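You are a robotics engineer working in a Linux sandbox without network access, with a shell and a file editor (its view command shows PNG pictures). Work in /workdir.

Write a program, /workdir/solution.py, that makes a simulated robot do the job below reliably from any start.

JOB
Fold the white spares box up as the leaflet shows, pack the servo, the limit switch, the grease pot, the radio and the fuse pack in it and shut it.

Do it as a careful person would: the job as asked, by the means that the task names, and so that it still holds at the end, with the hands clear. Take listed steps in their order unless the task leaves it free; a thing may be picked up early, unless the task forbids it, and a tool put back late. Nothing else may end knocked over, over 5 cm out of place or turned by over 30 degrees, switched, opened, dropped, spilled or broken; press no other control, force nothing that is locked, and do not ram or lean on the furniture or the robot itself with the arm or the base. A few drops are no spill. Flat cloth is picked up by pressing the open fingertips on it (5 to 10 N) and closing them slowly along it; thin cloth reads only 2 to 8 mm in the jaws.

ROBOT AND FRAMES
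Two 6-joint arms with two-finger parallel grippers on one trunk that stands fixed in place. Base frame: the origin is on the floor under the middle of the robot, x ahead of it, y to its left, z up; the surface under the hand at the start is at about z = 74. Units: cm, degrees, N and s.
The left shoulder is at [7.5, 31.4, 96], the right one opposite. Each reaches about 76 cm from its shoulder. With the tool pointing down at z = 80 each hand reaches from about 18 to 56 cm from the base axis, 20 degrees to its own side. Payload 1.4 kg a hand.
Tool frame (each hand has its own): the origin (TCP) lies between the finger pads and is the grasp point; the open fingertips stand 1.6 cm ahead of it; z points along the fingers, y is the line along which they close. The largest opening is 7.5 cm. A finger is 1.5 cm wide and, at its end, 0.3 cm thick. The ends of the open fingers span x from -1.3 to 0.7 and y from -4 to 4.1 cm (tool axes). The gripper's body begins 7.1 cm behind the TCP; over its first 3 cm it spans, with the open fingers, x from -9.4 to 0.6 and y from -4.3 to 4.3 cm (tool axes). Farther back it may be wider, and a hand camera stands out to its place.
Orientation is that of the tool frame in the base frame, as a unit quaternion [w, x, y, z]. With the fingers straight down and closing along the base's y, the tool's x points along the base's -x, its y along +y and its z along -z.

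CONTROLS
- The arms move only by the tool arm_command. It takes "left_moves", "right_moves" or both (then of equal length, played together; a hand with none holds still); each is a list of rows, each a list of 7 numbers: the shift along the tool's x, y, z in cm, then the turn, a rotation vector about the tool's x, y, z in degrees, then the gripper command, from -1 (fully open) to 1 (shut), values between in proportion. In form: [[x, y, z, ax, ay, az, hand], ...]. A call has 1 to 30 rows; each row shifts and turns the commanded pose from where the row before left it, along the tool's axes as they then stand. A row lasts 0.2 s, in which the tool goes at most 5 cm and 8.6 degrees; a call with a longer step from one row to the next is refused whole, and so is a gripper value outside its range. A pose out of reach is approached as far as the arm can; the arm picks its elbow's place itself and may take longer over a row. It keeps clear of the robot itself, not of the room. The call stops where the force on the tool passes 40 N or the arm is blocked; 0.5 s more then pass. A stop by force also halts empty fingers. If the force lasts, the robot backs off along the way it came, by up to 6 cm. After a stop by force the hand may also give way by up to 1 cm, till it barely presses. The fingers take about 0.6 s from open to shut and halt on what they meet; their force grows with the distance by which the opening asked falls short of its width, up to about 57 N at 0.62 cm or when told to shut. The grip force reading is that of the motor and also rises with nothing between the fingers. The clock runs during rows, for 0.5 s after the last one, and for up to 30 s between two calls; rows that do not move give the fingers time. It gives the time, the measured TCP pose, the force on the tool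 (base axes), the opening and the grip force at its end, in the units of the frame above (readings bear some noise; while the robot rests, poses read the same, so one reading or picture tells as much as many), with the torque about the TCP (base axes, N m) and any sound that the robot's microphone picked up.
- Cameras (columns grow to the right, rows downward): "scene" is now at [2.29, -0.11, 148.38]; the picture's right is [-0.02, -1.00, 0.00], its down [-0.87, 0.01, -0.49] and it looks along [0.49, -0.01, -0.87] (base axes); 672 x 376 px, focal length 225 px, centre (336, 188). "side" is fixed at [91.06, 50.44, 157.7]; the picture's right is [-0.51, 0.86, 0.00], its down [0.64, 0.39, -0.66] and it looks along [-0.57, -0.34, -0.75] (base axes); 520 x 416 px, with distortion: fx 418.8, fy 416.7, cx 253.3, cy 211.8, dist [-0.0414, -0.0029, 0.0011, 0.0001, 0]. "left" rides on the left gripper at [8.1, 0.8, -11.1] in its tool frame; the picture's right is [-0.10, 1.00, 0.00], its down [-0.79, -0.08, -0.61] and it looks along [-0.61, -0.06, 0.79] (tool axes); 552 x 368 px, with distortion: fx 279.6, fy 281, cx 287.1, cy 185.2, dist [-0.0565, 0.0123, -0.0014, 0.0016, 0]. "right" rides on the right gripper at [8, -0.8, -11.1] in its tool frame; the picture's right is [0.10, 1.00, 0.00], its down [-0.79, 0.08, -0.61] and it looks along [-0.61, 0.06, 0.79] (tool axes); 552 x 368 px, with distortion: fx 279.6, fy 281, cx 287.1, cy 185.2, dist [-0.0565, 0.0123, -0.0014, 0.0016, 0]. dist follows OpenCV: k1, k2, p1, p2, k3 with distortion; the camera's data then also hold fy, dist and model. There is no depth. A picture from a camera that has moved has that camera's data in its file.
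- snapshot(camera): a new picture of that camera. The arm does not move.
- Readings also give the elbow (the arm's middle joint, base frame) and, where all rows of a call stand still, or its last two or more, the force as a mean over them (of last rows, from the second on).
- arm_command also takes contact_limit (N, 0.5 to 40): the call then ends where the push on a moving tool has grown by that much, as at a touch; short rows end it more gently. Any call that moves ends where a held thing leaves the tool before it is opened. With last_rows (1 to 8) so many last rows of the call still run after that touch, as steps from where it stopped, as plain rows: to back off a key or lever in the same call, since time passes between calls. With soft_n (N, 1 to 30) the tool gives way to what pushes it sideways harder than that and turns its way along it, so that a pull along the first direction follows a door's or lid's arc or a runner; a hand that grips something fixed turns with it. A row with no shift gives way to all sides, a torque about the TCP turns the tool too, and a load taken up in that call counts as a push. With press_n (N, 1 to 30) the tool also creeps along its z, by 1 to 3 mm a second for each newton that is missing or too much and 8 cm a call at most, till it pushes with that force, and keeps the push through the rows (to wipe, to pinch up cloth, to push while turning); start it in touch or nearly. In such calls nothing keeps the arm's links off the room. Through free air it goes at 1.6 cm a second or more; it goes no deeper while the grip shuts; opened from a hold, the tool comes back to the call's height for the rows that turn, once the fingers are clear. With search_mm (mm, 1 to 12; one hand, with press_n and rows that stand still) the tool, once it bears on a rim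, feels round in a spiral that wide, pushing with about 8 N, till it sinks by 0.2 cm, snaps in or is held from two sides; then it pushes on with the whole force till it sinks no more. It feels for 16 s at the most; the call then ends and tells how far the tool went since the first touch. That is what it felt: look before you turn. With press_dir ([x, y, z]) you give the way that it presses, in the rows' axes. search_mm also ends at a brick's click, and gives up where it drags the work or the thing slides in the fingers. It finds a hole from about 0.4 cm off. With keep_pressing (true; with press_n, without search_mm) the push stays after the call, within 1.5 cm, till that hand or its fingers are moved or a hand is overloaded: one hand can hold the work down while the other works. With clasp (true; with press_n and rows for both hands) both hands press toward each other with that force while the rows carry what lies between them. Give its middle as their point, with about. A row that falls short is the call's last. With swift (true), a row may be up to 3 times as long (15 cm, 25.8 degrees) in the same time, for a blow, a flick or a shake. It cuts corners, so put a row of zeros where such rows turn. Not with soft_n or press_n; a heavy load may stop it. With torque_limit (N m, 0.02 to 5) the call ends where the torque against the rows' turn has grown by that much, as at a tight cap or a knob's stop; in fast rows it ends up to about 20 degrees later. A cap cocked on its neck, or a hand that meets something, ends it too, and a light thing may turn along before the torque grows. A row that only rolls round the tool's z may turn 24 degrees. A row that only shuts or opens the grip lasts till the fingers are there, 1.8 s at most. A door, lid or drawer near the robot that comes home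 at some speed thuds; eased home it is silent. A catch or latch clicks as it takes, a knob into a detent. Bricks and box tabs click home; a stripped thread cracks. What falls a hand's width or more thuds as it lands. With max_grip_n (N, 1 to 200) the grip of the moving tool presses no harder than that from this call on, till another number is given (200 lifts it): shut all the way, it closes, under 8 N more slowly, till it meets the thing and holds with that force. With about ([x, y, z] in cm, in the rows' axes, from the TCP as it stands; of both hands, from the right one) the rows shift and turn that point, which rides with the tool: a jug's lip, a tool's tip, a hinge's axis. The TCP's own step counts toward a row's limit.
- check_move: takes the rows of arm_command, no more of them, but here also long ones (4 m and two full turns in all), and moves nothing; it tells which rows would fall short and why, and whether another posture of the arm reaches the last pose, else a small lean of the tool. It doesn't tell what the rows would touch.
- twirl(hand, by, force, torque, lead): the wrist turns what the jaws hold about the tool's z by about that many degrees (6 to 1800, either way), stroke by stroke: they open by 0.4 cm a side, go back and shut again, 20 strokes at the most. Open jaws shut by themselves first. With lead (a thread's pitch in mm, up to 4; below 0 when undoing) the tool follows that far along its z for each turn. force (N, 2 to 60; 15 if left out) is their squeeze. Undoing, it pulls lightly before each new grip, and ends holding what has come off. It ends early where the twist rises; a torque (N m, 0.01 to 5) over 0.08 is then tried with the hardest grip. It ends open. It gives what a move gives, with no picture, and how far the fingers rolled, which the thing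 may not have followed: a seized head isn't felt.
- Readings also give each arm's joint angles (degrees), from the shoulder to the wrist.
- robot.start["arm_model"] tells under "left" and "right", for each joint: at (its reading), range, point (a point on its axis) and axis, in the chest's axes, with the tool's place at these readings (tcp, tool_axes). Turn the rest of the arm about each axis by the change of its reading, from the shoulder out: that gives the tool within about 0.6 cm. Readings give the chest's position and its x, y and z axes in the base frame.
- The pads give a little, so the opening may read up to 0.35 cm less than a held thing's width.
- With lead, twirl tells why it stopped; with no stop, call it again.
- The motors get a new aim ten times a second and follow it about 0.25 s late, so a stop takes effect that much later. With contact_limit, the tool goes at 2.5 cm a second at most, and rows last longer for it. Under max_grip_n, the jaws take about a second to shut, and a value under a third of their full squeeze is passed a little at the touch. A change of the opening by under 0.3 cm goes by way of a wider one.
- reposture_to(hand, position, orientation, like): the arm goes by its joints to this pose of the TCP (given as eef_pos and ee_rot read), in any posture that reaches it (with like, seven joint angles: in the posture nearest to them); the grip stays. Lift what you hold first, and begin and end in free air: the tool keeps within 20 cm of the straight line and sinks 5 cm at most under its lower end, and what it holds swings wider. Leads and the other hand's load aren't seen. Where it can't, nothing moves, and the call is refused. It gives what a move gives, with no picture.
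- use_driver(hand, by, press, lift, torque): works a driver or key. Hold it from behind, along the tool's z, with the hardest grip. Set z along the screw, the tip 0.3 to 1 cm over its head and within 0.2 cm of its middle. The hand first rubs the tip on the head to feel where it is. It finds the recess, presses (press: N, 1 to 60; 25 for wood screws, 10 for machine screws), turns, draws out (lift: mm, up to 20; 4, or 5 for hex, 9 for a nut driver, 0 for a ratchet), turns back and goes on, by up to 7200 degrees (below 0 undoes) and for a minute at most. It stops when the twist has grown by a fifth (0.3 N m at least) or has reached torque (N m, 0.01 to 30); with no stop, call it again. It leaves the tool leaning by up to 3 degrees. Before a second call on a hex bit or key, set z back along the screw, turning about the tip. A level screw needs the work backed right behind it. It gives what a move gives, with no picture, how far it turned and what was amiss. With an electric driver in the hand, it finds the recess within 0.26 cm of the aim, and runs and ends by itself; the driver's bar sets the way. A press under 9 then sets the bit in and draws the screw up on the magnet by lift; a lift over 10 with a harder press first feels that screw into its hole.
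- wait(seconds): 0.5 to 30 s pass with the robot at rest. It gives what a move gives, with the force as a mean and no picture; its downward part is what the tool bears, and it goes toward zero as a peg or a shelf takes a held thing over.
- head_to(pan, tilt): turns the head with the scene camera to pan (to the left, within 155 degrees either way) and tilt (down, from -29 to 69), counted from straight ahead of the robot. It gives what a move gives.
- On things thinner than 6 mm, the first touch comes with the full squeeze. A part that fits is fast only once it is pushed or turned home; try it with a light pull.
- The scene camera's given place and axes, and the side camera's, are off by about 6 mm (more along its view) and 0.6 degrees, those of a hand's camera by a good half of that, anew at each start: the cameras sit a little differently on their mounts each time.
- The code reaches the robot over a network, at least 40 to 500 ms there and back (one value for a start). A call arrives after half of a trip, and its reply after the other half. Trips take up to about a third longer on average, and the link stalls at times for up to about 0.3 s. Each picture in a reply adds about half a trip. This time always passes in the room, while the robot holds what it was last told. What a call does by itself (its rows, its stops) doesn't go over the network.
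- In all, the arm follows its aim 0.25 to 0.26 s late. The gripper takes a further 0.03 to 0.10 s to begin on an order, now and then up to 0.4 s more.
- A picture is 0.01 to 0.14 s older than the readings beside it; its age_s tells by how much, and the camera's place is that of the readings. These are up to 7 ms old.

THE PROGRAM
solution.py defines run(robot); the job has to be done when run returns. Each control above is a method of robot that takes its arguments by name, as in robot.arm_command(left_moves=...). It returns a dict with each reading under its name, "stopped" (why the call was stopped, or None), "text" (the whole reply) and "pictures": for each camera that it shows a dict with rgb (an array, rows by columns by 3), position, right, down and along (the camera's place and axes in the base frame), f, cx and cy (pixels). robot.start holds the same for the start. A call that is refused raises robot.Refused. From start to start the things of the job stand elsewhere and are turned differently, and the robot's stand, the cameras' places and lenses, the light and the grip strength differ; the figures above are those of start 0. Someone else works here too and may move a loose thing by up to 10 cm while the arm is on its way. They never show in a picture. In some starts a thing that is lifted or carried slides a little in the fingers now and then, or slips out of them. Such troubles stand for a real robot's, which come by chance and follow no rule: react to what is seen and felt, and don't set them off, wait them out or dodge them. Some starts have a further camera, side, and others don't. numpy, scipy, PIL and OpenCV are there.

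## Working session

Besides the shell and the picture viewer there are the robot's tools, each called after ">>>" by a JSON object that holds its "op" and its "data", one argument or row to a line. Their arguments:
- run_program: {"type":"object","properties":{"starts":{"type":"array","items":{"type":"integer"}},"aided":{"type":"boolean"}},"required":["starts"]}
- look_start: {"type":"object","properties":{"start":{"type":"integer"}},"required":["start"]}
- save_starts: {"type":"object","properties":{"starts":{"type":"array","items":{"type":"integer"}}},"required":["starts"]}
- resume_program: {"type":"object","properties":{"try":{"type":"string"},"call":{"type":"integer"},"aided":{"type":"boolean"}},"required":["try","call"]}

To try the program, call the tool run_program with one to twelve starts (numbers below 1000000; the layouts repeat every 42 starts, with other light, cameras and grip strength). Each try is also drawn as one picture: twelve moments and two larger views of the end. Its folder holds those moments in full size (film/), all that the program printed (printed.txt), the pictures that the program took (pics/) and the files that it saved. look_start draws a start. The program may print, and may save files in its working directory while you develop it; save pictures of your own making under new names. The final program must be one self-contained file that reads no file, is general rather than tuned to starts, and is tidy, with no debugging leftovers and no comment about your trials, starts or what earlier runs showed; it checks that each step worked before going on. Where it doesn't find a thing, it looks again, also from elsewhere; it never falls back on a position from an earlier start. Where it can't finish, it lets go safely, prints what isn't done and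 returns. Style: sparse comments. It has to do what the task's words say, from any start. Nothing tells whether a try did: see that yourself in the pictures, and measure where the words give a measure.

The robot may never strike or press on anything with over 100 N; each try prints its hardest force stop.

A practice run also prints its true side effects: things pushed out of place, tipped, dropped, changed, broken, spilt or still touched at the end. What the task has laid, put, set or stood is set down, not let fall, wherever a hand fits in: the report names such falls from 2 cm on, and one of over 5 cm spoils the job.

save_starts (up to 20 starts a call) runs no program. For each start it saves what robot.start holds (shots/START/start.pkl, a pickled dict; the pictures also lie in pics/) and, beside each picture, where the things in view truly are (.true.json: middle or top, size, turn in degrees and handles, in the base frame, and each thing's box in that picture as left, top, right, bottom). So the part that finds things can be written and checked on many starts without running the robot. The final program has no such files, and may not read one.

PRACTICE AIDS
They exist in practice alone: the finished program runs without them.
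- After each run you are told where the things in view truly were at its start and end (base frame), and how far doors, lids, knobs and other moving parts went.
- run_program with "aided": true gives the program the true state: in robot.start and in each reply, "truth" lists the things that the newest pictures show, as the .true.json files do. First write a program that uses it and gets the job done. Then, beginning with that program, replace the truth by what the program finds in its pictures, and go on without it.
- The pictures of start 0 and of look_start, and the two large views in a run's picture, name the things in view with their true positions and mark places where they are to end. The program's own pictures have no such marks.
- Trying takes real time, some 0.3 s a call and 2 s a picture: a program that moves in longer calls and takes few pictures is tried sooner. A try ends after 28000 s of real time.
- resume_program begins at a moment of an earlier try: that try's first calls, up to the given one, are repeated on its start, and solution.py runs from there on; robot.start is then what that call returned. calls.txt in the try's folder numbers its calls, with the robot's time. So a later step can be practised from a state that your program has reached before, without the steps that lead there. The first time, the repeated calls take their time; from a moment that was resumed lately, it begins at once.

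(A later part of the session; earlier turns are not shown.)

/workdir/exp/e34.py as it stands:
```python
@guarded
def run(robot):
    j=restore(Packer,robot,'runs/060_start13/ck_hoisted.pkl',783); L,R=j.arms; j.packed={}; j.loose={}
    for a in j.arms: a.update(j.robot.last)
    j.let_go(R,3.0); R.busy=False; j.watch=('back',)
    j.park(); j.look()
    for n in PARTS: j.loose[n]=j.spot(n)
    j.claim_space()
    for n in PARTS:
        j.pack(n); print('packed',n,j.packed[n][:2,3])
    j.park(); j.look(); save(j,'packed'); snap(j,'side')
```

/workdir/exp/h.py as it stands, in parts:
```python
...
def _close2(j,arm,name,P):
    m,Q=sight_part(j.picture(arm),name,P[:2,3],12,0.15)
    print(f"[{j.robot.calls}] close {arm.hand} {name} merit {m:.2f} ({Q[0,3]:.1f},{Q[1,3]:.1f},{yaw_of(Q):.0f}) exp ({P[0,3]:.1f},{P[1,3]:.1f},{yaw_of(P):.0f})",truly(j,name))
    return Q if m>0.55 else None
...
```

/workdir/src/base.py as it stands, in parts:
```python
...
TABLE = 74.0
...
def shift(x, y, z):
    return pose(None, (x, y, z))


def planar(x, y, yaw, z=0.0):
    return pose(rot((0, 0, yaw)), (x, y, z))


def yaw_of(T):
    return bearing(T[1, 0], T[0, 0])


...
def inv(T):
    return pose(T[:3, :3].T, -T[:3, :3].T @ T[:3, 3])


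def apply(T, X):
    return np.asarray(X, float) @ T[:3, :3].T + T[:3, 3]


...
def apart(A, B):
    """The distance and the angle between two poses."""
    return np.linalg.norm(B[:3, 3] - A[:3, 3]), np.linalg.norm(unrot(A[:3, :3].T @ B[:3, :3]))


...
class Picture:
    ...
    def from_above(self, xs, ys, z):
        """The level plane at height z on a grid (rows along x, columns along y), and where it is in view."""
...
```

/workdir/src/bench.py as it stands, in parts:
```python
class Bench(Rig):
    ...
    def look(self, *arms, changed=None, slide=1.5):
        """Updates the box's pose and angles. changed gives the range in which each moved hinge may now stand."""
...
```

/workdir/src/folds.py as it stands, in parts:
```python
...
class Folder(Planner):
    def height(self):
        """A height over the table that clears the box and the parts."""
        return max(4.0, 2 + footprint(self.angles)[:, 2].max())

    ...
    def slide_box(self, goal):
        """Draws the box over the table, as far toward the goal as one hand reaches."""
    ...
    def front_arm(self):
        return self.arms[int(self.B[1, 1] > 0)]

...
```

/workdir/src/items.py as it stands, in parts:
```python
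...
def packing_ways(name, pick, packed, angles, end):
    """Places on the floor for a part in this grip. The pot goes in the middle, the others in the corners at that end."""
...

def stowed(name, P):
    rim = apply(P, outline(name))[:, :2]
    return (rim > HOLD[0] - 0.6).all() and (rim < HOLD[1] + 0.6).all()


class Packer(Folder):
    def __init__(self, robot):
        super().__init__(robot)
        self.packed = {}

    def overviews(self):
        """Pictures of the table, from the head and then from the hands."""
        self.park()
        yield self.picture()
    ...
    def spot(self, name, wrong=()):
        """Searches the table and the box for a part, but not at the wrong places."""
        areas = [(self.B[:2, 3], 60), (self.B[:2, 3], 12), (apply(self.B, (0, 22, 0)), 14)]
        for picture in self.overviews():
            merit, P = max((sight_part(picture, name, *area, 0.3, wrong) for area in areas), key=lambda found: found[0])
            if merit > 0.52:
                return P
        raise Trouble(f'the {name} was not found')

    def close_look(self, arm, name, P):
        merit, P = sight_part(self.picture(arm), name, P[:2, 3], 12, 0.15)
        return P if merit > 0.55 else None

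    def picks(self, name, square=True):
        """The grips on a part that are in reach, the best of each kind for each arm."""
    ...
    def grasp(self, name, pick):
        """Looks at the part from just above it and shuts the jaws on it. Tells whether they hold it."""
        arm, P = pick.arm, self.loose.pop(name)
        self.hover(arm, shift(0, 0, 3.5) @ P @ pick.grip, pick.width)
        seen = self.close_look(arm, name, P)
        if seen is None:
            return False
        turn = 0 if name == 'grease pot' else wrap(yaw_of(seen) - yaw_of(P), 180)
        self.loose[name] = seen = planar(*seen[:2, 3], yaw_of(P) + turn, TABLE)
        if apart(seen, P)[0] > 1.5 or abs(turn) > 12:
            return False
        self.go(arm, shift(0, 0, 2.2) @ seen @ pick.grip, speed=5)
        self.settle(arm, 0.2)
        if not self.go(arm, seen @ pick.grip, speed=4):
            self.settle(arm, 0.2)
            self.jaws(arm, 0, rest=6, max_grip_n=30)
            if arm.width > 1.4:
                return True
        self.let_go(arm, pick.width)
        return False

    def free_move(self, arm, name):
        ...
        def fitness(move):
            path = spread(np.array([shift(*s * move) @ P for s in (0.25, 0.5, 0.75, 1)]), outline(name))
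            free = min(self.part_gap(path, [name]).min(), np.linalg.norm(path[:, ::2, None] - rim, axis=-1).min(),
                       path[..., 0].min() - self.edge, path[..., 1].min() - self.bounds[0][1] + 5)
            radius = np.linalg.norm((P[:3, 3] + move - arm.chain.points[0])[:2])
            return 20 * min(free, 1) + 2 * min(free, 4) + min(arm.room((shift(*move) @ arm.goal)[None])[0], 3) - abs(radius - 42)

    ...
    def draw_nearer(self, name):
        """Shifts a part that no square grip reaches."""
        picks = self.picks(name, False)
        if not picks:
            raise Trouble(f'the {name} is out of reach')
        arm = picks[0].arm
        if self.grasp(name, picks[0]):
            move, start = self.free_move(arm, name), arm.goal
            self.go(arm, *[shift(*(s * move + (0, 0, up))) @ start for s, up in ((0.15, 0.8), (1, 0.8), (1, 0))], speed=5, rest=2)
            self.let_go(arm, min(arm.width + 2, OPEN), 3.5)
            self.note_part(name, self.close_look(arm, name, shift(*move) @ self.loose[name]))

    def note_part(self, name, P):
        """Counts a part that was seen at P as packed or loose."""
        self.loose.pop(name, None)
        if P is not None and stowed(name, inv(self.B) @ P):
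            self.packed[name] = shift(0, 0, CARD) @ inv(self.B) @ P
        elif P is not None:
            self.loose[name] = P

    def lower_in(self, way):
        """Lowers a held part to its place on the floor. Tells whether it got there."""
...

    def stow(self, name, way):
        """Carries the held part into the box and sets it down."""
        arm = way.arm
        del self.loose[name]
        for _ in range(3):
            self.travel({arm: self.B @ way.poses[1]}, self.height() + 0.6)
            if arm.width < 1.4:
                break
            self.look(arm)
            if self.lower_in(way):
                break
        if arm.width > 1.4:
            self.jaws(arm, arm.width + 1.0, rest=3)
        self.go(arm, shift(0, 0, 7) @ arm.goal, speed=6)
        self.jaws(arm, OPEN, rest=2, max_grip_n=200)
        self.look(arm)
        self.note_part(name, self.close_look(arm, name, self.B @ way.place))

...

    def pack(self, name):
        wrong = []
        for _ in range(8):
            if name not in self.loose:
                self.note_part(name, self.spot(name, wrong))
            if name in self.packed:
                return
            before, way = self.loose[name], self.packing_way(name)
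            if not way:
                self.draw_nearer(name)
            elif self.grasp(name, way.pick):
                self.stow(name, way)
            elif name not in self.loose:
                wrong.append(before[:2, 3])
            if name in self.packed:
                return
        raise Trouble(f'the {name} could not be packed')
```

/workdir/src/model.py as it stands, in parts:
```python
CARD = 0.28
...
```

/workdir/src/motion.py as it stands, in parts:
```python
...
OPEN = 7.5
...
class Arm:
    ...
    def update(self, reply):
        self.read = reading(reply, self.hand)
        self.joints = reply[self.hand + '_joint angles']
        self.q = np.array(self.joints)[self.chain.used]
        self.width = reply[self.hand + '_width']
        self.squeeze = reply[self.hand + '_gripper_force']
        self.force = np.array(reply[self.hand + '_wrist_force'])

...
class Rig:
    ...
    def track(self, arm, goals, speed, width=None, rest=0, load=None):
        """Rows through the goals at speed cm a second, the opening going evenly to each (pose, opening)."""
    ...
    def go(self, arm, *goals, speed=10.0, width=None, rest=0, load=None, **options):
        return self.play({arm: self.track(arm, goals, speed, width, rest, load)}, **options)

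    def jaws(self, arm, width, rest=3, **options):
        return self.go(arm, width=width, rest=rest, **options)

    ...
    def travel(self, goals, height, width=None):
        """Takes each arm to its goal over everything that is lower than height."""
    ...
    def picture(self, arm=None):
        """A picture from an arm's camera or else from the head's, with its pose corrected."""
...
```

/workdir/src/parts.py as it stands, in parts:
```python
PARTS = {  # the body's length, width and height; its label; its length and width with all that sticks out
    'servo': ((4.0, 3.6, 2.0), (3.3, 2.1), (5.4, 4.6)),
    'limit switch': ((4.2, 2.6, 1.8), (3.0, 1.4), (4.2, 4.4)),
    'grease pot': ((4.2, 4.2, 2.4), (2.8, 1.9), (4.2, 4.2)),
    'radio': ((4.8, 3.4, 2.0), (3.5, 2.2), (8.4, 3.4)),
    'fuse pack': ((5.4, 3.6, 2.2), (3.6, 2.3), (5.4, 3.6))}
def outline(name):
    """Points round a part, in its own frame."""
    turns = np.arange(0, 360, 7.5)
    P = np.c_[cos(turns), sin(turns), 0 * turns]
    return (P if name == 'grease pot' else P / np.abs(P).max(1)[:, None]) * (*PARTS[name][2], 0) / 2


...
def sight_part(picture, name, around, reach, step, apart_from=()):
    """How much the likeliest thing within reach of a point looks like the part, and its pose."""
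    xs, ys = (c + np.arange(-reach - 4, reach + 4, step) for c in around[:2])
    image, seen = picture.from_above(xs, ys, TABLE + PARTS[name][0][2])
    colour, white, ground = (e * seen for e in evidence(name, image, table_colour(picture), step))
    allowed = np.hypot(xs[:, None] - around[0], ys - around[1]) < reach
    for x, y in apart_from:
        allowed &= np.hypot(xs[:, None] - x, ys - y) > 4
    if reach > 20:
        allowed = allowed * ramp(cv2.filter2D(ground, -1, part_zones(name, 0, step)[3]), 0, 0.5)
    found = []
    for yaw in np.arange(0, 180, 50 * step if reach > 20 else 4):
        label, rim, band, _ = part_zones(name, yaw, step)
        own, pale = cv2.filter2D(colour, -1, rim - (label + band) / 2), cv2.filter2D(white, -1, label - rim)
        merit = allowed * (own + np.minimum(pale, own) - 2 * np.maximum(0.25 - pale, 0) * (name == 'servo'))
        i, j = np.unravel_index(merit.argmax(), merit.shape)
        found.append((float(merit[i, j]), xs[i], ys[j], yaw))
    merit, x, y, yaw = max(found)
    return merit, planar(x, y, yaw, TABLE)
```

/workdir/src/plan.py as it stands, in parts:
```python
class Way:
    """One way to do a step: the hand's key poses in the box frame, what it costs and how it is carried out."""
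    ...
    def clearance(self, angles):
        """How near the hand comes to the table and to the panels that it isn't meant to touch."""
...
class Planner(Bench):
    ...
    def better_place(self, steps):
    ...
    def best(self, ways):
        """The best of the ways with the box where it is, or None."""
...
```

View /workdir/v/a.png

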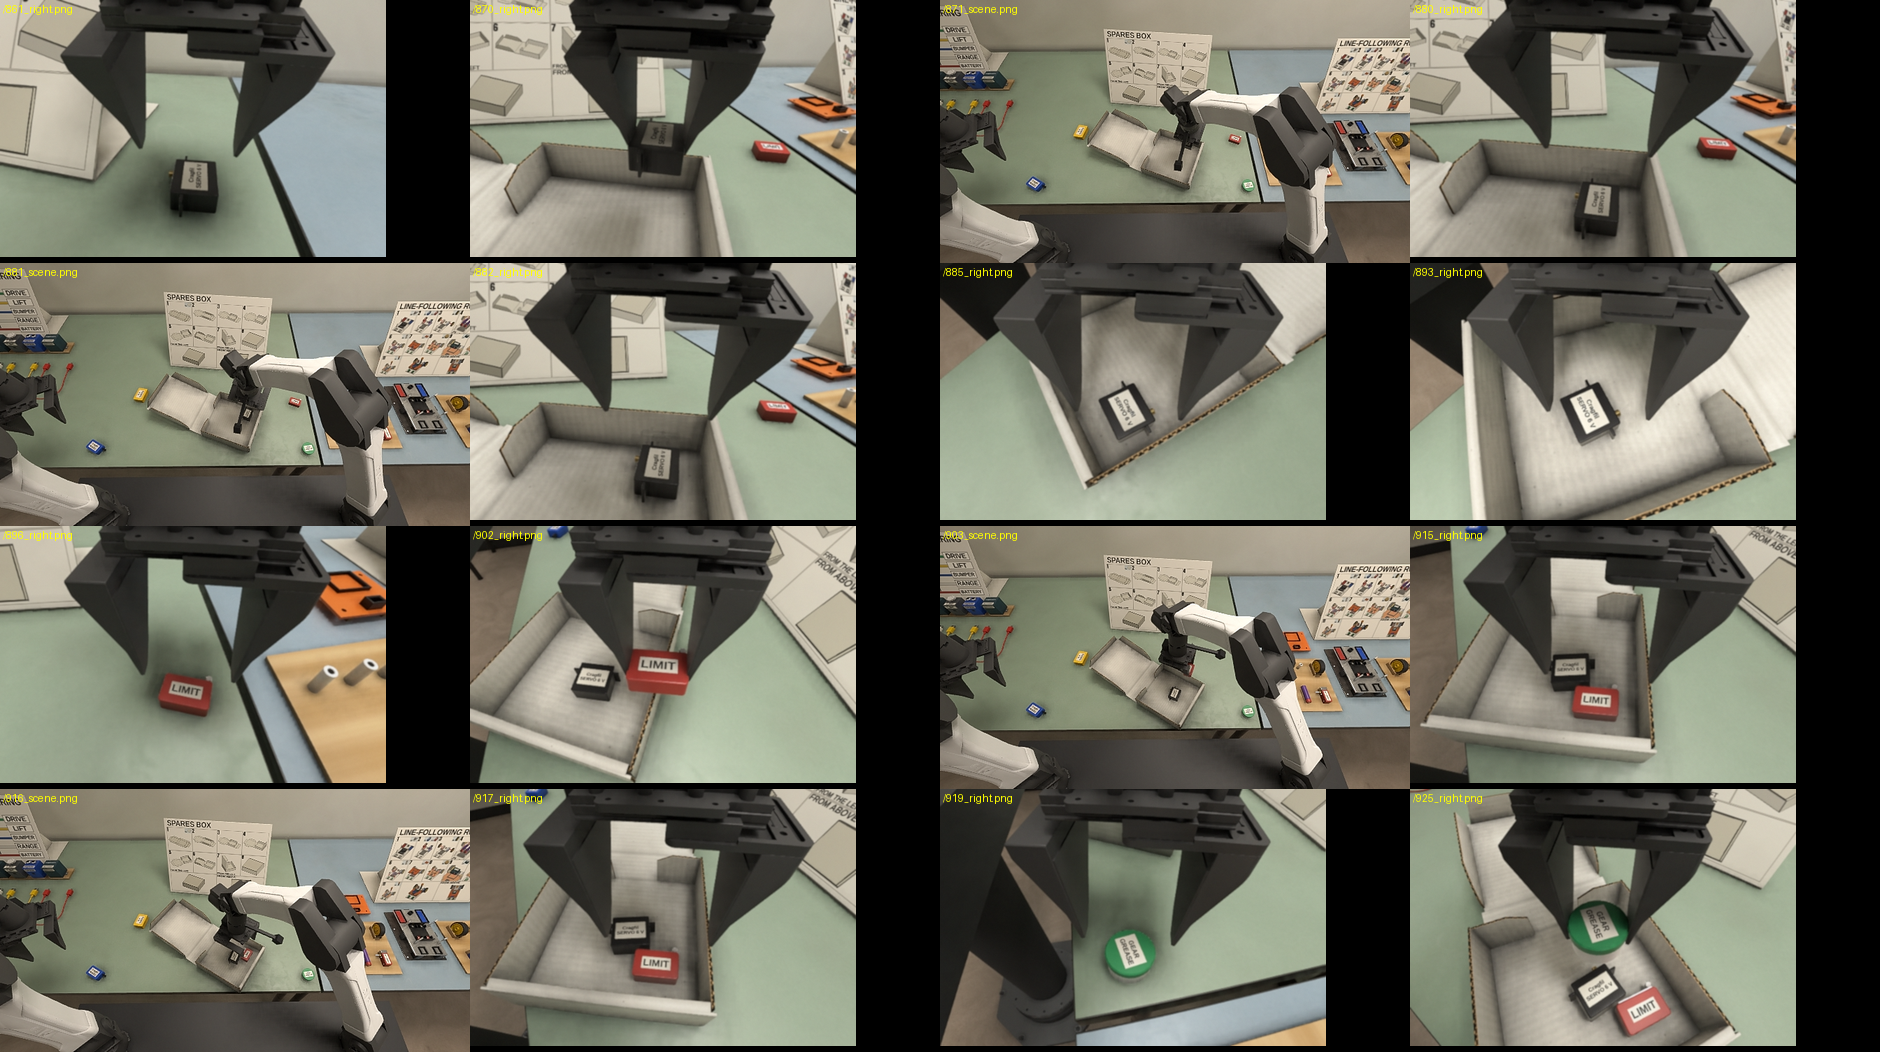

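```bash
cd /workdir && python3 - <<'E'
s=open('src/parts.py').read()
s=s.replace("picture.from_above(xs, ys, TABLE + PARTS[name][0][2])","picture.from_above(xs, ys, around[2] + PARTS[name][0][2])")
s=s.replace("return merit, planar(x, y, yaw, TABLE)","return merit, planar(x, y, yaw, around[2])")
open('src/parts.py','w').write(s)
s=open('src/items.py').read()
old=s[s.index("def stowed"):s.index("class Packer")]
s=s.replace(old,'''def stowed(name, P):
    """Whether a part at this pose of the box frame lies inside, out of the way of the wings and the flap."""
    body = apply(P, outline(name) * (*np.divide(PARTS[name][0][:2], PARTS[name][2]), 1))
    return (np.abs(body[:, :2] - (0, 0.5)) < (7.9, 8.2)).all()


''')
old=s[s.index("        areas = ["):s.index("        for picture in self.overviews")]
s=s.replace(old,'''        areas = [(apply(self.B, middle), reach) for middle, reach in (((0, 0, 0), 60), ((0, 0, CARD), 12), ((0, 22, CARD), 14))]
''')
s=s.replace("sight_part(self.picture(arm), name, P[:2, 3], 12, 0.15)","sight_part(self.picture(arm), name, P[:3, 3], 12, 0.15)")
s=s.replace("planar(*seen[:2, 3], yaw_of(P) + turn, TABLE)","planar(*seen[:2, 3], yaw_of(P) + turn, P[2, 3])")
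s=s.replace('''            radius = np''','''            free = min(free, Way(0, [inv(self.B) @ shift(*move) @ arm.goal], OPEN).clearance(self.angles))
            radius = np''')
s=s.replace('''            self.note_part(name, self.close_look(arm, name, shift(*move) @ self.loose[name]))''','''            self.look(arm)
            self.note_part(name, self.close_look(arm, name, shift(*move) @ self.loose[name]))''')
s=s.replace("self.packed[name] = shift(0, 0, CARD) @ inv(self.B) @ P","self.packed[name] = inv(self.B) @ P")
old=s[s.index("    def stow(self"):s.index("    def pack(self")]
s=s.replace(old,'''    def take_stock(self, picture, reach):
        """Updates where the packed parts lie. Returns those that the picture shows."""
        sightings = {name: sight_part(picture, name, (self.B @ P)[:3, 3], reach, 0.2) for name, P in self.packed.items()}
        seen = {name: inv(self.B) @ P for name, (merit, P) in sightings.items() if merit > 0.8}
        self.packed.update(seen)
        return seen

    def stow(self, name, way):
        """Carries the held part into the box and sets it down."""
        arm = way.arm
        del self.loose[name]
        for attempt in range(4):
            self.travel({arm: self.B @ way.poses[1]}, self.height() + 0.6)
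            if arm.width < 1.4:
                break
            self.take_stock(self.look(arm).views[0].picture, 8)
            better = self.best(self.places_for(name, way.pick)) or way
            if apart(better.place, way.place)[0] > 0.8 or apart(better.place, way.place)[1] > 1:
                way = better
                self.travel({arm: self.B @ way.poses[1]}, self.height() + 0.6)
            if self.lower_in(way):
                break
        if arm.width > 1.4:
            self.jaws(arm, arm.width + 1.0, rest=3)
        self.go(arm, shift(0, 0, 7) @ arm.goal, speed=6)
        self.jaws(arm, OPEN, rest=2, max_grip_n=200)
        self.look(arm)
        self.note_part(name, self.close_look(arm, name, self.B @ way.place))

    def places_for(self, name, pick):
        end = -1 if pick.arm is self.front_arm() else 1
        if name != 'grease pot' and sum(end * T[1, 3] > 2.5 for T in self.packed.values()) > 1:
            end = -end
        return packing_ways(name, pick, self.packed, self.angles, end)

    def packing_way(self, name):
        """The best way to pick a part up and put it in, or None."""
        ways = [way for pick in self.picks(name) for way in self.places_for(name, pick)]
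        goal = self.better_place([ways]) if ways and not self.best(ways) else None
        if goal is not None:
            self.slide_box(goal)
        return self.best(ways)

''')
open('src/items.py','w').write(s)
s=open('exp/h.py').read()
s=s.replace("sight_part(j.picture(arm),name,P[:2,3],12,0.15)","sight_part(j.picture(arm),name,P[:3,3],12,0.15)")
open('exp/h.py','w').write(s)
E
cat src/track.py; ./b2 exp/e34.py
```

```text
class View:
    """A picture, prepared for laying the box's outline on it. doubt is that of its pose, in degrees and cm."""

    def __init__(self, picture, doubt):
        self.picture, self.doubt = picture, doubt
        rgb = picture.rgb.astype(np.float32)
        grey = 0.5 * rgb.min(2) + 0.5 * rgb.mean(2)
        self.grey = cv2.GaussianBlur(grey, (0, 0), 0.7) / max(np.percentile(grey, 98), 60)
        dark = cv2.morphologyEx((self.grey < 0.36).astype(np.uint8), cv2.MORPH_OPEN, np.ones((9, 9)))
        self.covered = cv2.dilate(dark, np.ones((5, 5))).astype(np.float32)
        for ball in picture.balls:
            depth = apply(inv(picture.T), ball[:3])[2]
            if depth > 12:
                centre = np.clip(picture.project(ball[:3]), -2000, 2000).astype(int)
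                cv2.circle(self.covered, tuple(map(int, centre)), int(picture.K[0, 0] * ball[3] / depth), 1.0, -1)

    def features(self, C, angles, among=None):
        return Features(self, C, angles, among)


class Features:
    """The rim points that should show from the camera pose C (box frame), and how they lie in the picture."""

    def __init__(self, view, C, angles, among):
        self.view, picture = view, view.picture
        poses = panel_poses(angles)
        eye = C[:3, 3]
        height = np.einsum('ni,ni->n', eye - poses[:, :3, 3], poses[:, :3, 2]) - CARD / 2
        face = np.sign(height)
        T = poses[RIM_PANEL]
        sight = eye - np.einsum('nij,nj->ni', T[:, :3, :3], RIM_PLACE) - T[:, :3, 3]
        far = np.linalg.norm(sight, axis=1)
        out = np.einsum('nij,nj->ni', T[:, :3, :3], RIM_OUT)
        grazed = np.abs(height[RIM_PANEL]) < 0.1 * far
        shaded = face[RIM_PANEL] * T[:, 2, 2] < 0.6
        flute = (grazed | shaded) & (RIM_BEYOND < 0) & ((out * sight).sum(1) > 0.4 * far)
        place = RIM_PLACE + np.outer(face[RIM_PANEL] * ~flute, (0, 0, CARD / 2))
        X = np.einsum('nij,nj->ni', T[:, :3, :3], place) + T[:, :3, 3]
        fold = np.einsum('ni,ni->n', T[:, :3, 2], poses[RIM_BEYOND][:, :3, 2])
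        edge = (RIM_BEYOND < 0) | (face[RIM_PANEL] != face[RIM_BEYOND]) & (fold < 0.8)
        line = ~edge & (fold > 0.97) & (RIM_BEYOND > RIM_PANEL) & (face[RIM_PANEL] > 0)
        keep = ((edge | line) & ~grazed | flute) & (apply(inv(C), X)[:, 2] > 0.45 * far)
        if among is not None:
            keep &= np.isin(RIM_PANEL, [NAMES.index(n) for n in among])
        uv = picture.project(X, C)
        h, w = view.grey.shape
        k = np.flatnonzero(keep & (uv > 3).all(1) & (uv < (w - 4, h - 4)).all(1))
        k = k[~hidden(X[k], RIM_PANEL[k], eye, poses)]
        self.panel, self.place, self.X, self.uv, self.line = RIM_PANEL[k], place[k], X[k], uv[k], line[k]
        self.flute, self.shaded, self.scale = flute[k], shaded[k], picture.K[0, 0] / far[k]
        t = picture.project(self.X + 0.05 * np.cross(out[k], T[k, :3, 2]), C) - self.uv
        n = np.c_[-t[:, 1], t[:, 0]] / (np.linalg.norm(t, axis=1)[:, None] + 1e-9)
        self.normal = n * np.where(((picture.project(self.X + 0.05 * out[k], C) - self.uv) * n).sum(1) < 0, -1, 1)[:, None]

    def response(self, offsets):
        """How much each point looks like its edge or crease, at offsets along the normal; nan where covered."""
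        if len(self.uv) == 0:
            return np.zeros((0, len(offsets)))

        def sample(image, Q, outside):
            return cv2.remap(image, Q.astype(np.float32), None, cv2.INTER_LINEAR, borderValue=outside)

        Q = self.uv[:, None] + offsets[None, :, None] * self.normal[:, None]
        step = np.select([self.line, self.flute], [np.clip(0.35 * self.scale, 1.5, 6), 0.14 * self.scale + 1.2], 1.3)
        inner, middle, outer = (sample(self.view.grey, Q + s * (self.normal * step[:, None])[:, None], np.nan) for s in (-1, 0, 1))
        e = np.select([self.line[:, None], self.flute[:, None], self.shaded[:, None]],
                      [3 * (np.minimum(inner, outer) - middle), 0.8 * (inner + outer - 2 * middle), np.abs(inner - outer)],
                      inner - outer)
        bright = np.where((self.flute | self.shaded)[:, None], np.maximum(inner, outer), inner) > 0.42
        return np.where(sample(self.view.covered, Q, 1.0) > 0, np.nan, np.where(bright, e, 0))

    def evidence(self, slack=2.0):
        e = self.response(np.linspace(-slack, slack, 5))
        return float((np.clip(e[~np.isnan(e).any(1)].max(1) / 0.12, 0, 1) - 0.35).sum()) if len(e) else 0.0

    def match(self, reach):
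        """Keeps the points that have an edge within reach pixels, and notes where it is."""
        offsets = np.arange(-reach, reach + 0.1, 0.5)
        e = self.response(offsets)
        seen = ~np.isnan(e[:, len(offsets) // 2])
        self.expected = np.bincount(self.panel[seen & ~self.line], minlength=len(NAMES))
        e = np.nan_to_num(e)
        j = (np.minimum(e, 0.4) * (1 - 0.5 * np.abs(offsets) / reach)).argmax(1)
        for _ in range(3):
            j = np.clip(j, 1, len(offsets) - 2)
            around = np.take_along_axis(e, j[:, None] + np.arange(-1, 2), 1)
            middle, j = j, j + around.argmax(1) - 1
        bend = np.minimum(around[:, 0] + around[:, 2] - 2 * around[:, 1], -1e-6)
        offset = offsets[middle] + 0.5 * np.clip((around[:, 0] - around[:, 2]) / (2 * bend), -1, 1)
        ok = seen & (around[:, 1] > 0.05) & (j == middle)
        self.goal = (self.uv + offset[:, None] * self.normal)[ok]
        self.weight = (np.clip(around[:, 1] / 0.2, 0.3, 1) * np.where(self.line, 0.5, 1))[ok]
        self.panel, self.place, self.normal, self.line = self.panel[ok], self.place[ok], self.normal[ok], self.line[ok]
        return self

    def misses(self, C, poses):
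        T = poses[self.panel]
        X = np.einsum('nij,nj->ni', T[:, :3, :3], self.place) + T[:, :3, 3]
        return ((self.view.picture.project(X, C) - self.goal) * self.normal).sum(1)


class Fit:
    """The box laid on some views: its pose B, its hinge angles, and how well they agree.

    doubts gives, for the hinges that may change, by how many degrees; slide the same in cm for the box.
    """

    def __init__(self, views, B, angles, doubts=None, slide=2.0, reaches=(8, 5, 3, 3), among=None):
        free = list(doubts or {})
        sigma = np.r_[0.3, 0.3, 3 * slide, slide, slide, 0.05, [doubts[n] for n in free],
                      np.repeat([d for v in views for d in v.doubt], 3)]

        def state(x):
            cameras = [v.picture.T @ nudge(e) for v, e in zip(views, x[6 + len(free):].reshape(-1, 6))]
            return B @ nudge(x), {**angles, **{n: angles[n] + d for n, d in zip(free, x[6:])}}, cameras

        def misses(x):
            B1, angles1, cameras = state(x)
            poses = panel_poses(angles1)
            return np.concatenate([f.misses(inv(B1) @ C, poses) for f, C in zip(found, cameras)] + [2 * x / sigma])

        x = np.zeros(len(sigma))
        for reach in reaches:
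            B1, angles1, cameras = state(x)
            found = [v.features(inv(B1) @ C, angles1, among).match(reach) for v, C in zip(views, cameras)]
            weight = np.concatenate([f.weight for f in found])
            n = len(weight)
            r = r0 = misses(x)
            J = np.array([(misses(x + 0.01 * d) - r0) / 0.01 for d in np.eye(len(x))]).T
            for width in np.geomspace(reach, max(0.25 * reach, 0.8), 5):
                w = np.r_[weight / (1 + (r[:n] / width) ** 2) ** 2, np.ones(len(x))]
                H = J.T @ (J * w[:, None])
                step = -np.linalg.solve(H, J.T @ (w * r0))
                r = r0 + J @ step
            x = x + step
        self.B, self.angles, self.cameras = state(x)
        self.covariance = 4 * np.linalg.inv(H)
        self.spread = dict(zip(free, np.sqrt(np.diag(self.covariance))[6:]))
        good = (np.abs(r[:n]) < 1.3) & ~np.concatenate([f.line for f in found])
        self.good = np.bincount(np.concatenate([f.panel for f in found])[good], minlength=len(NAMES))
        self.expected = sum(f.expected for f in found)
        self.merit = self.good.sum() - 0.35 * self.expected.sum()

    def share(self, names=NAMES, least=30):
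        k = [NAMES.index(n) for n in names]
        return self.good[k].sum() / max(self.expected[k].sum(), least)

    def worth(self, changed):
        """The merit, with what the moved panels leave unexplained counted more heavily."""
        k = [NAMES.index(n) for n in NAMES if any(n in family(name) for name in changed)]
        return self.merit - 0.6 * (self.expected - self.good)[k].sum()


def best_offsets(views, B, angles, moves, steps, among=None, count=3):
    """Tries every sum of three small moves of the box, each times its steps; returns the best poses."""
    grid = np.stack(np.meshgrid(*steps, indexing='ij'), -1)
    total = np.zeros(grid.shape[:3])
    for view in views:
        f = view.features(inv(B) @ view.picture.T, angles, among)
        if len(f.uv) < 8:
            continue
        J = np.array([((view.picture.project(apply(m(0.1) @ B, f.X)) - f.uv) * f.normal).sum(1) / 0.1 for m in moves])
        reach = int(min(np.abs(J).T.dot([np.abs(s).max() for s in steps]).max(), 120)) + 2
        e = np.nan_to_num(f.response(np.arange(-reach, reach + 1.0)))
        e = ndimage.maximum_filter1d(np.clip(e / 0.2, 0, 1), 5, axis=1) * np.where(f.line, 0.3, 1)[:, None]
        for i, layer in enumerate(grid):
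            at = np.clip(np.rint(layer @ J).astype(int) + reach, 0, 2 * reach)
            total[i] += e[np.arange(len(e)), at].sum(-1)
    peaks = sorted(map(tuple, np.argwhere(total == ndimage.maximum_filter(total, 5))), key=lambda p: -total[p])
    return [moves[0](grid[p][0]) @ moves[1](grid[p][1]) @ moves[2](grid[p][2]) @ B for p in peaks[:count]]


def slid_poses(views, B, angles, cm, degrees, among):
    moves = [lambda d: shift(d, 0, 0), lambda d: shift(0, d, 0), lambda d: turn_about(B[:3, 3], (0, 0, d))]
    steps = np.linspace(-cm, cm, 21)
    return best_offsets(views, B, angles, moves, [steps, steps, np.linspace(-degrees, degrees, 15)], among)


def likely_angles(views, B, angles, ranges, count=4):
    """The sets of angles that the views bear out best, within the ranges of a hinge or of two in a row."""
    among = family(next(iter(ranges)))
    steps = [np.arange(low, high + 1, 2.0 if len(ranges) == 1 else 5.0) for low, high in ranges.values()]
    tried = [{**angles, **dict(zip(ranges, values))} for values in itertools.product(*steps)]
    merit = [sum(v.features(inv(B) @ v.picture.T, a, among).evidence(1 + len(ranges)) for v in views) for a in tried]
    merit = ndimage.gaussian_filter(np.reshape(merit, [len(s) for s in steps]), 0.7 / len(ranges))
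    peaks = np.flatnonzero(merit == ndimage.maximum_filter(merit, 3))
    return [tried[i] for i in peaks[np.argsort(-merit.ravel()[peaks])][:count]]
```

```bash
cd /workdir && python3 - <<'E'
s=open('src/track.py').read()
s=s.replace("        free = list(doubts or {})\n","        self.views, free = views, list(doubts or {})\n")
open('src/track.py','w').write(s)
E
./b2 exp/e34.py
```

```text
(no output)
```

>>> {"op": "resume_program", "data": {
  "try": "060_start13",
  "call": 783,
  "aided": true
}}

```text
start 13: the program ran to its end; ended at 1487 s after 125 calls; force stops 0; side effects: none; picture: runs/064_start13/film.png
truly, at the start (base frame, cm): white spares box middle [41.7, 1.5, 74.1], turned 18.0 degrees; servo middle [62.0, -21.9, 75.0], turned 0.0 degrees; white spares box inside top [41.7, 1.7, 74.3], turned 18.0 degrees; limit switch middle [46.9, -24.4, 74.9], turned -113.0 degrees; grease pot middle [27.3, -25.6, 75.2], turned -82.0 degrees; radio middle [28.4, 48.6, 75.0], turned -118.0 degrees; fuse pack middle [50.3, 37.4, 75.1], turned 163.0 degrees; white spares box left front ear middle [34.8, -13.0, 74.1], turned to -0.0 degrees (shut 90.0, open 0.0); white spares box wall top middle [46.1, -12.2, 74.1], turned to -0.0 degrees (shut 90.0, open 0.0); white spares box inner wall middle [47.0, -14.8, 74.1], turned to 0.0 degrees (shut 90.0, open 0.0); white spares box front wall middle [45.3, -9.5, 74.1], turned to -0.0 degrees (shut 90.0, open 0.0); white spares box left side middle [31.2, -1.8, 74.1], turned to 0.0 degrees (shut 90.0, open 0.0); line sensor middle [34.0, -36.5, 75.8], turned -90.0 degrees; long spacer middle [45.0, -36.4, 76.3], turned -90.0 degrees; white spares box lid flap middle [31.6, 33.3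, 74.1], turned to 0.0 degrees (shut 90.0, open 0.0); white spares box right front ear middle [55.9, -6.3, 74.1], turned to -0.0 degrees (shut 90.0, open 0.0)
truly, at the end (base frame, cm): white spares box middle [38.0, 0.6, 74.1], turned -21.0 degrees; servo middle [41.2, -4.5, 75.3], turned -21.0 degrees; white spares box inside top [38.1, 0.8, 74.3], turned -21.0 degrees; limit switch middle [32.5, -1.7, 75.2], turned -110.0 degrees; grease pot middle [37.9, 1.3, 75.5], turned -176.0 degrees; radio middle [42.2, 4.8, 75.3], turned 160.0 degrees; fuse pack middle [35.3, 6.9, 75.4], turned 70.0 degrees; battery cell middle [33.5, -48.0, 75.7], turned -90.0 degrees; gear motor middle [33.0, -54.5, 75.9], turned -90.0 degrees; battery cell middle [33.5, -42.5, 75.7], turned -90.0 degrees; line sensor middle [34.0, -36.5, 75.8], turned -90.0 degrees; parts board middle [38.5, -46.5, 75.0], turned -90.0 degrees; rover wheel middle [44.0, -55.5, 77.6], turned -172.0 degrees; long spacer middle [45.0, -49.0, 76.3], turned -90.0 degrees; long spacer middle [45.0, -44.8, 76.3], turned -90.0 degrees; long spacer middle [45.0, -40.6, 76.3], turned -90.0 degrees
truly, parts that move: white spares box left front ear turns from 90 (shut) to 0 (open) degrees: -0 at the start, -0 to 89.6 on the way, 89.6 at the end; white spares box wall top turns from 90 (shut) to 0 (open) degrees: -0 at the start, -0 to 75.5 on the way, 74.3 at the end; white spares box inner wall turns from 90 (shut) to 0 (open) degrees: 0 at the start, 0 to 104.8 on the way, 104.6 at the end; white spares box front wall turns from 90 (shut) to 0 (open) degrees: -0 at the start, -0 to 89.8 on the way, 89.7 at the end; white spares box left side turns from 90 (shut) to 0 (open) degrees: 0 at the start, 0 to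 88.7 on the way, 88.6 at the end; white spares box lid flap turns from 90 (shut) to 0 (open) degrees: 0 at the start, 0 to 90.4 on the way, 90.4 at the end; white spares box right front ear turns from 90 (shut) to 0 (open) degrees: -0 at the start, -0 to -0 on the way, -0 at the end; white spares box right side turns from 90 (shut) to 0 (open) degrees: 90.3 at the start, 90.2 to 90.3 on the way, 90.2 at the end
```

```bash
cd /workdir && ./lg | grep -v "look right\|look left"; ./show -q '[-9:]'
```

```text
/workdir/runs/064_start13
[787 7r] look   B=(37.0,0.6,-20.3) true(38.0,0.5,-21) back=12/16? lid=4/-1? flap=89/90? wing+=87/86? wing-=85/86? share 0.93
[799] close right servo merit 1.05 (60.8,-22.1,4) exp (61.2,-21.7,0) true [62.0, -21.9, 75.0] yaw 0.0 tilt 0 box(31.3,-12.4)
[819] close right servo merit 1.29 (40.4,-4.6,160) exp (40.2,-4.7,-20) true [41.1, -4.6, 75.3] yaw -21.0 tilt 0 box(5.4,-3.6)
packed servo [ 4.77 -3.89]
[821] close right limit switch merit 1.28 (45.4,-23.9,68) exp (45.6,-24.1,75) true [46.9, -24.4, 74.9] yaw -113.0 tilt 0 box(17.6,-20.2)
[839] close right limit switch merit 1.21 (31.1,-1.2,68) exp (30.7,-1.3,70) true [32.4, -1.7, 75.2] yaw -111.0 tilt 0 box(-3.4,-4.0)
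packed limit switch [-4.79 -4.02]
[841] close right grease pot merit 1.79 (26.3,-25.5,100) exp (26.4,-25.3,105) true [27.3, -25.6, 75.2] yaw -82.0 tilt 0 box(0.2,-28.2)
[859] close right grease pot merit 1.11 (37.0,1.7,4) exp (36.8,1.5,10) true [37.8, 1.2, 75.5] yaw -176.0 tilt 0 box(0.5,0.5)
packed grease pot [-0.4   0.71]
[862] close left radio merit 1.49 (26.9,49.2,60) exp (27.3,49.1,60) true [28.4, 48.6, 75.0] yaw -118.0 tilt 0 box(-24.8,41.7)
[883] close left radio merit 1.14 (42.1,4.9,160) exp (42.0,4.8,-20) true [42.2, 4.8, 75.3] yaw 160.0 tilt 0 box(3.3,5.5)
packed radio [3.13 5.51]
[885] close left fuse pack merit 1.32 (48.7,38.4,168) exp (48.9,38.3,165) true [50.3, 38.0, 75.1] yaw 169.0 tilt 0 box(-0.5,39.4)
[904] close left fuse pack merit 1.35 (34.4,7.0,72) exp (34.4,7.1,70) true [35.3, 6.9, 75.4] yaw 70.0 tilt 0 box(-4.0,5.1)
packed fuse pack [-4.87  4.92]
[907 229r] look   B=(37.1,0.8,-20.0) true(38.0,0.6,-21) back=14/16? flap=90/90? wing+=87/86? wing-=85/86? share 0.88
checkpoint packed call 907
/workdir/runs/064_start13
```

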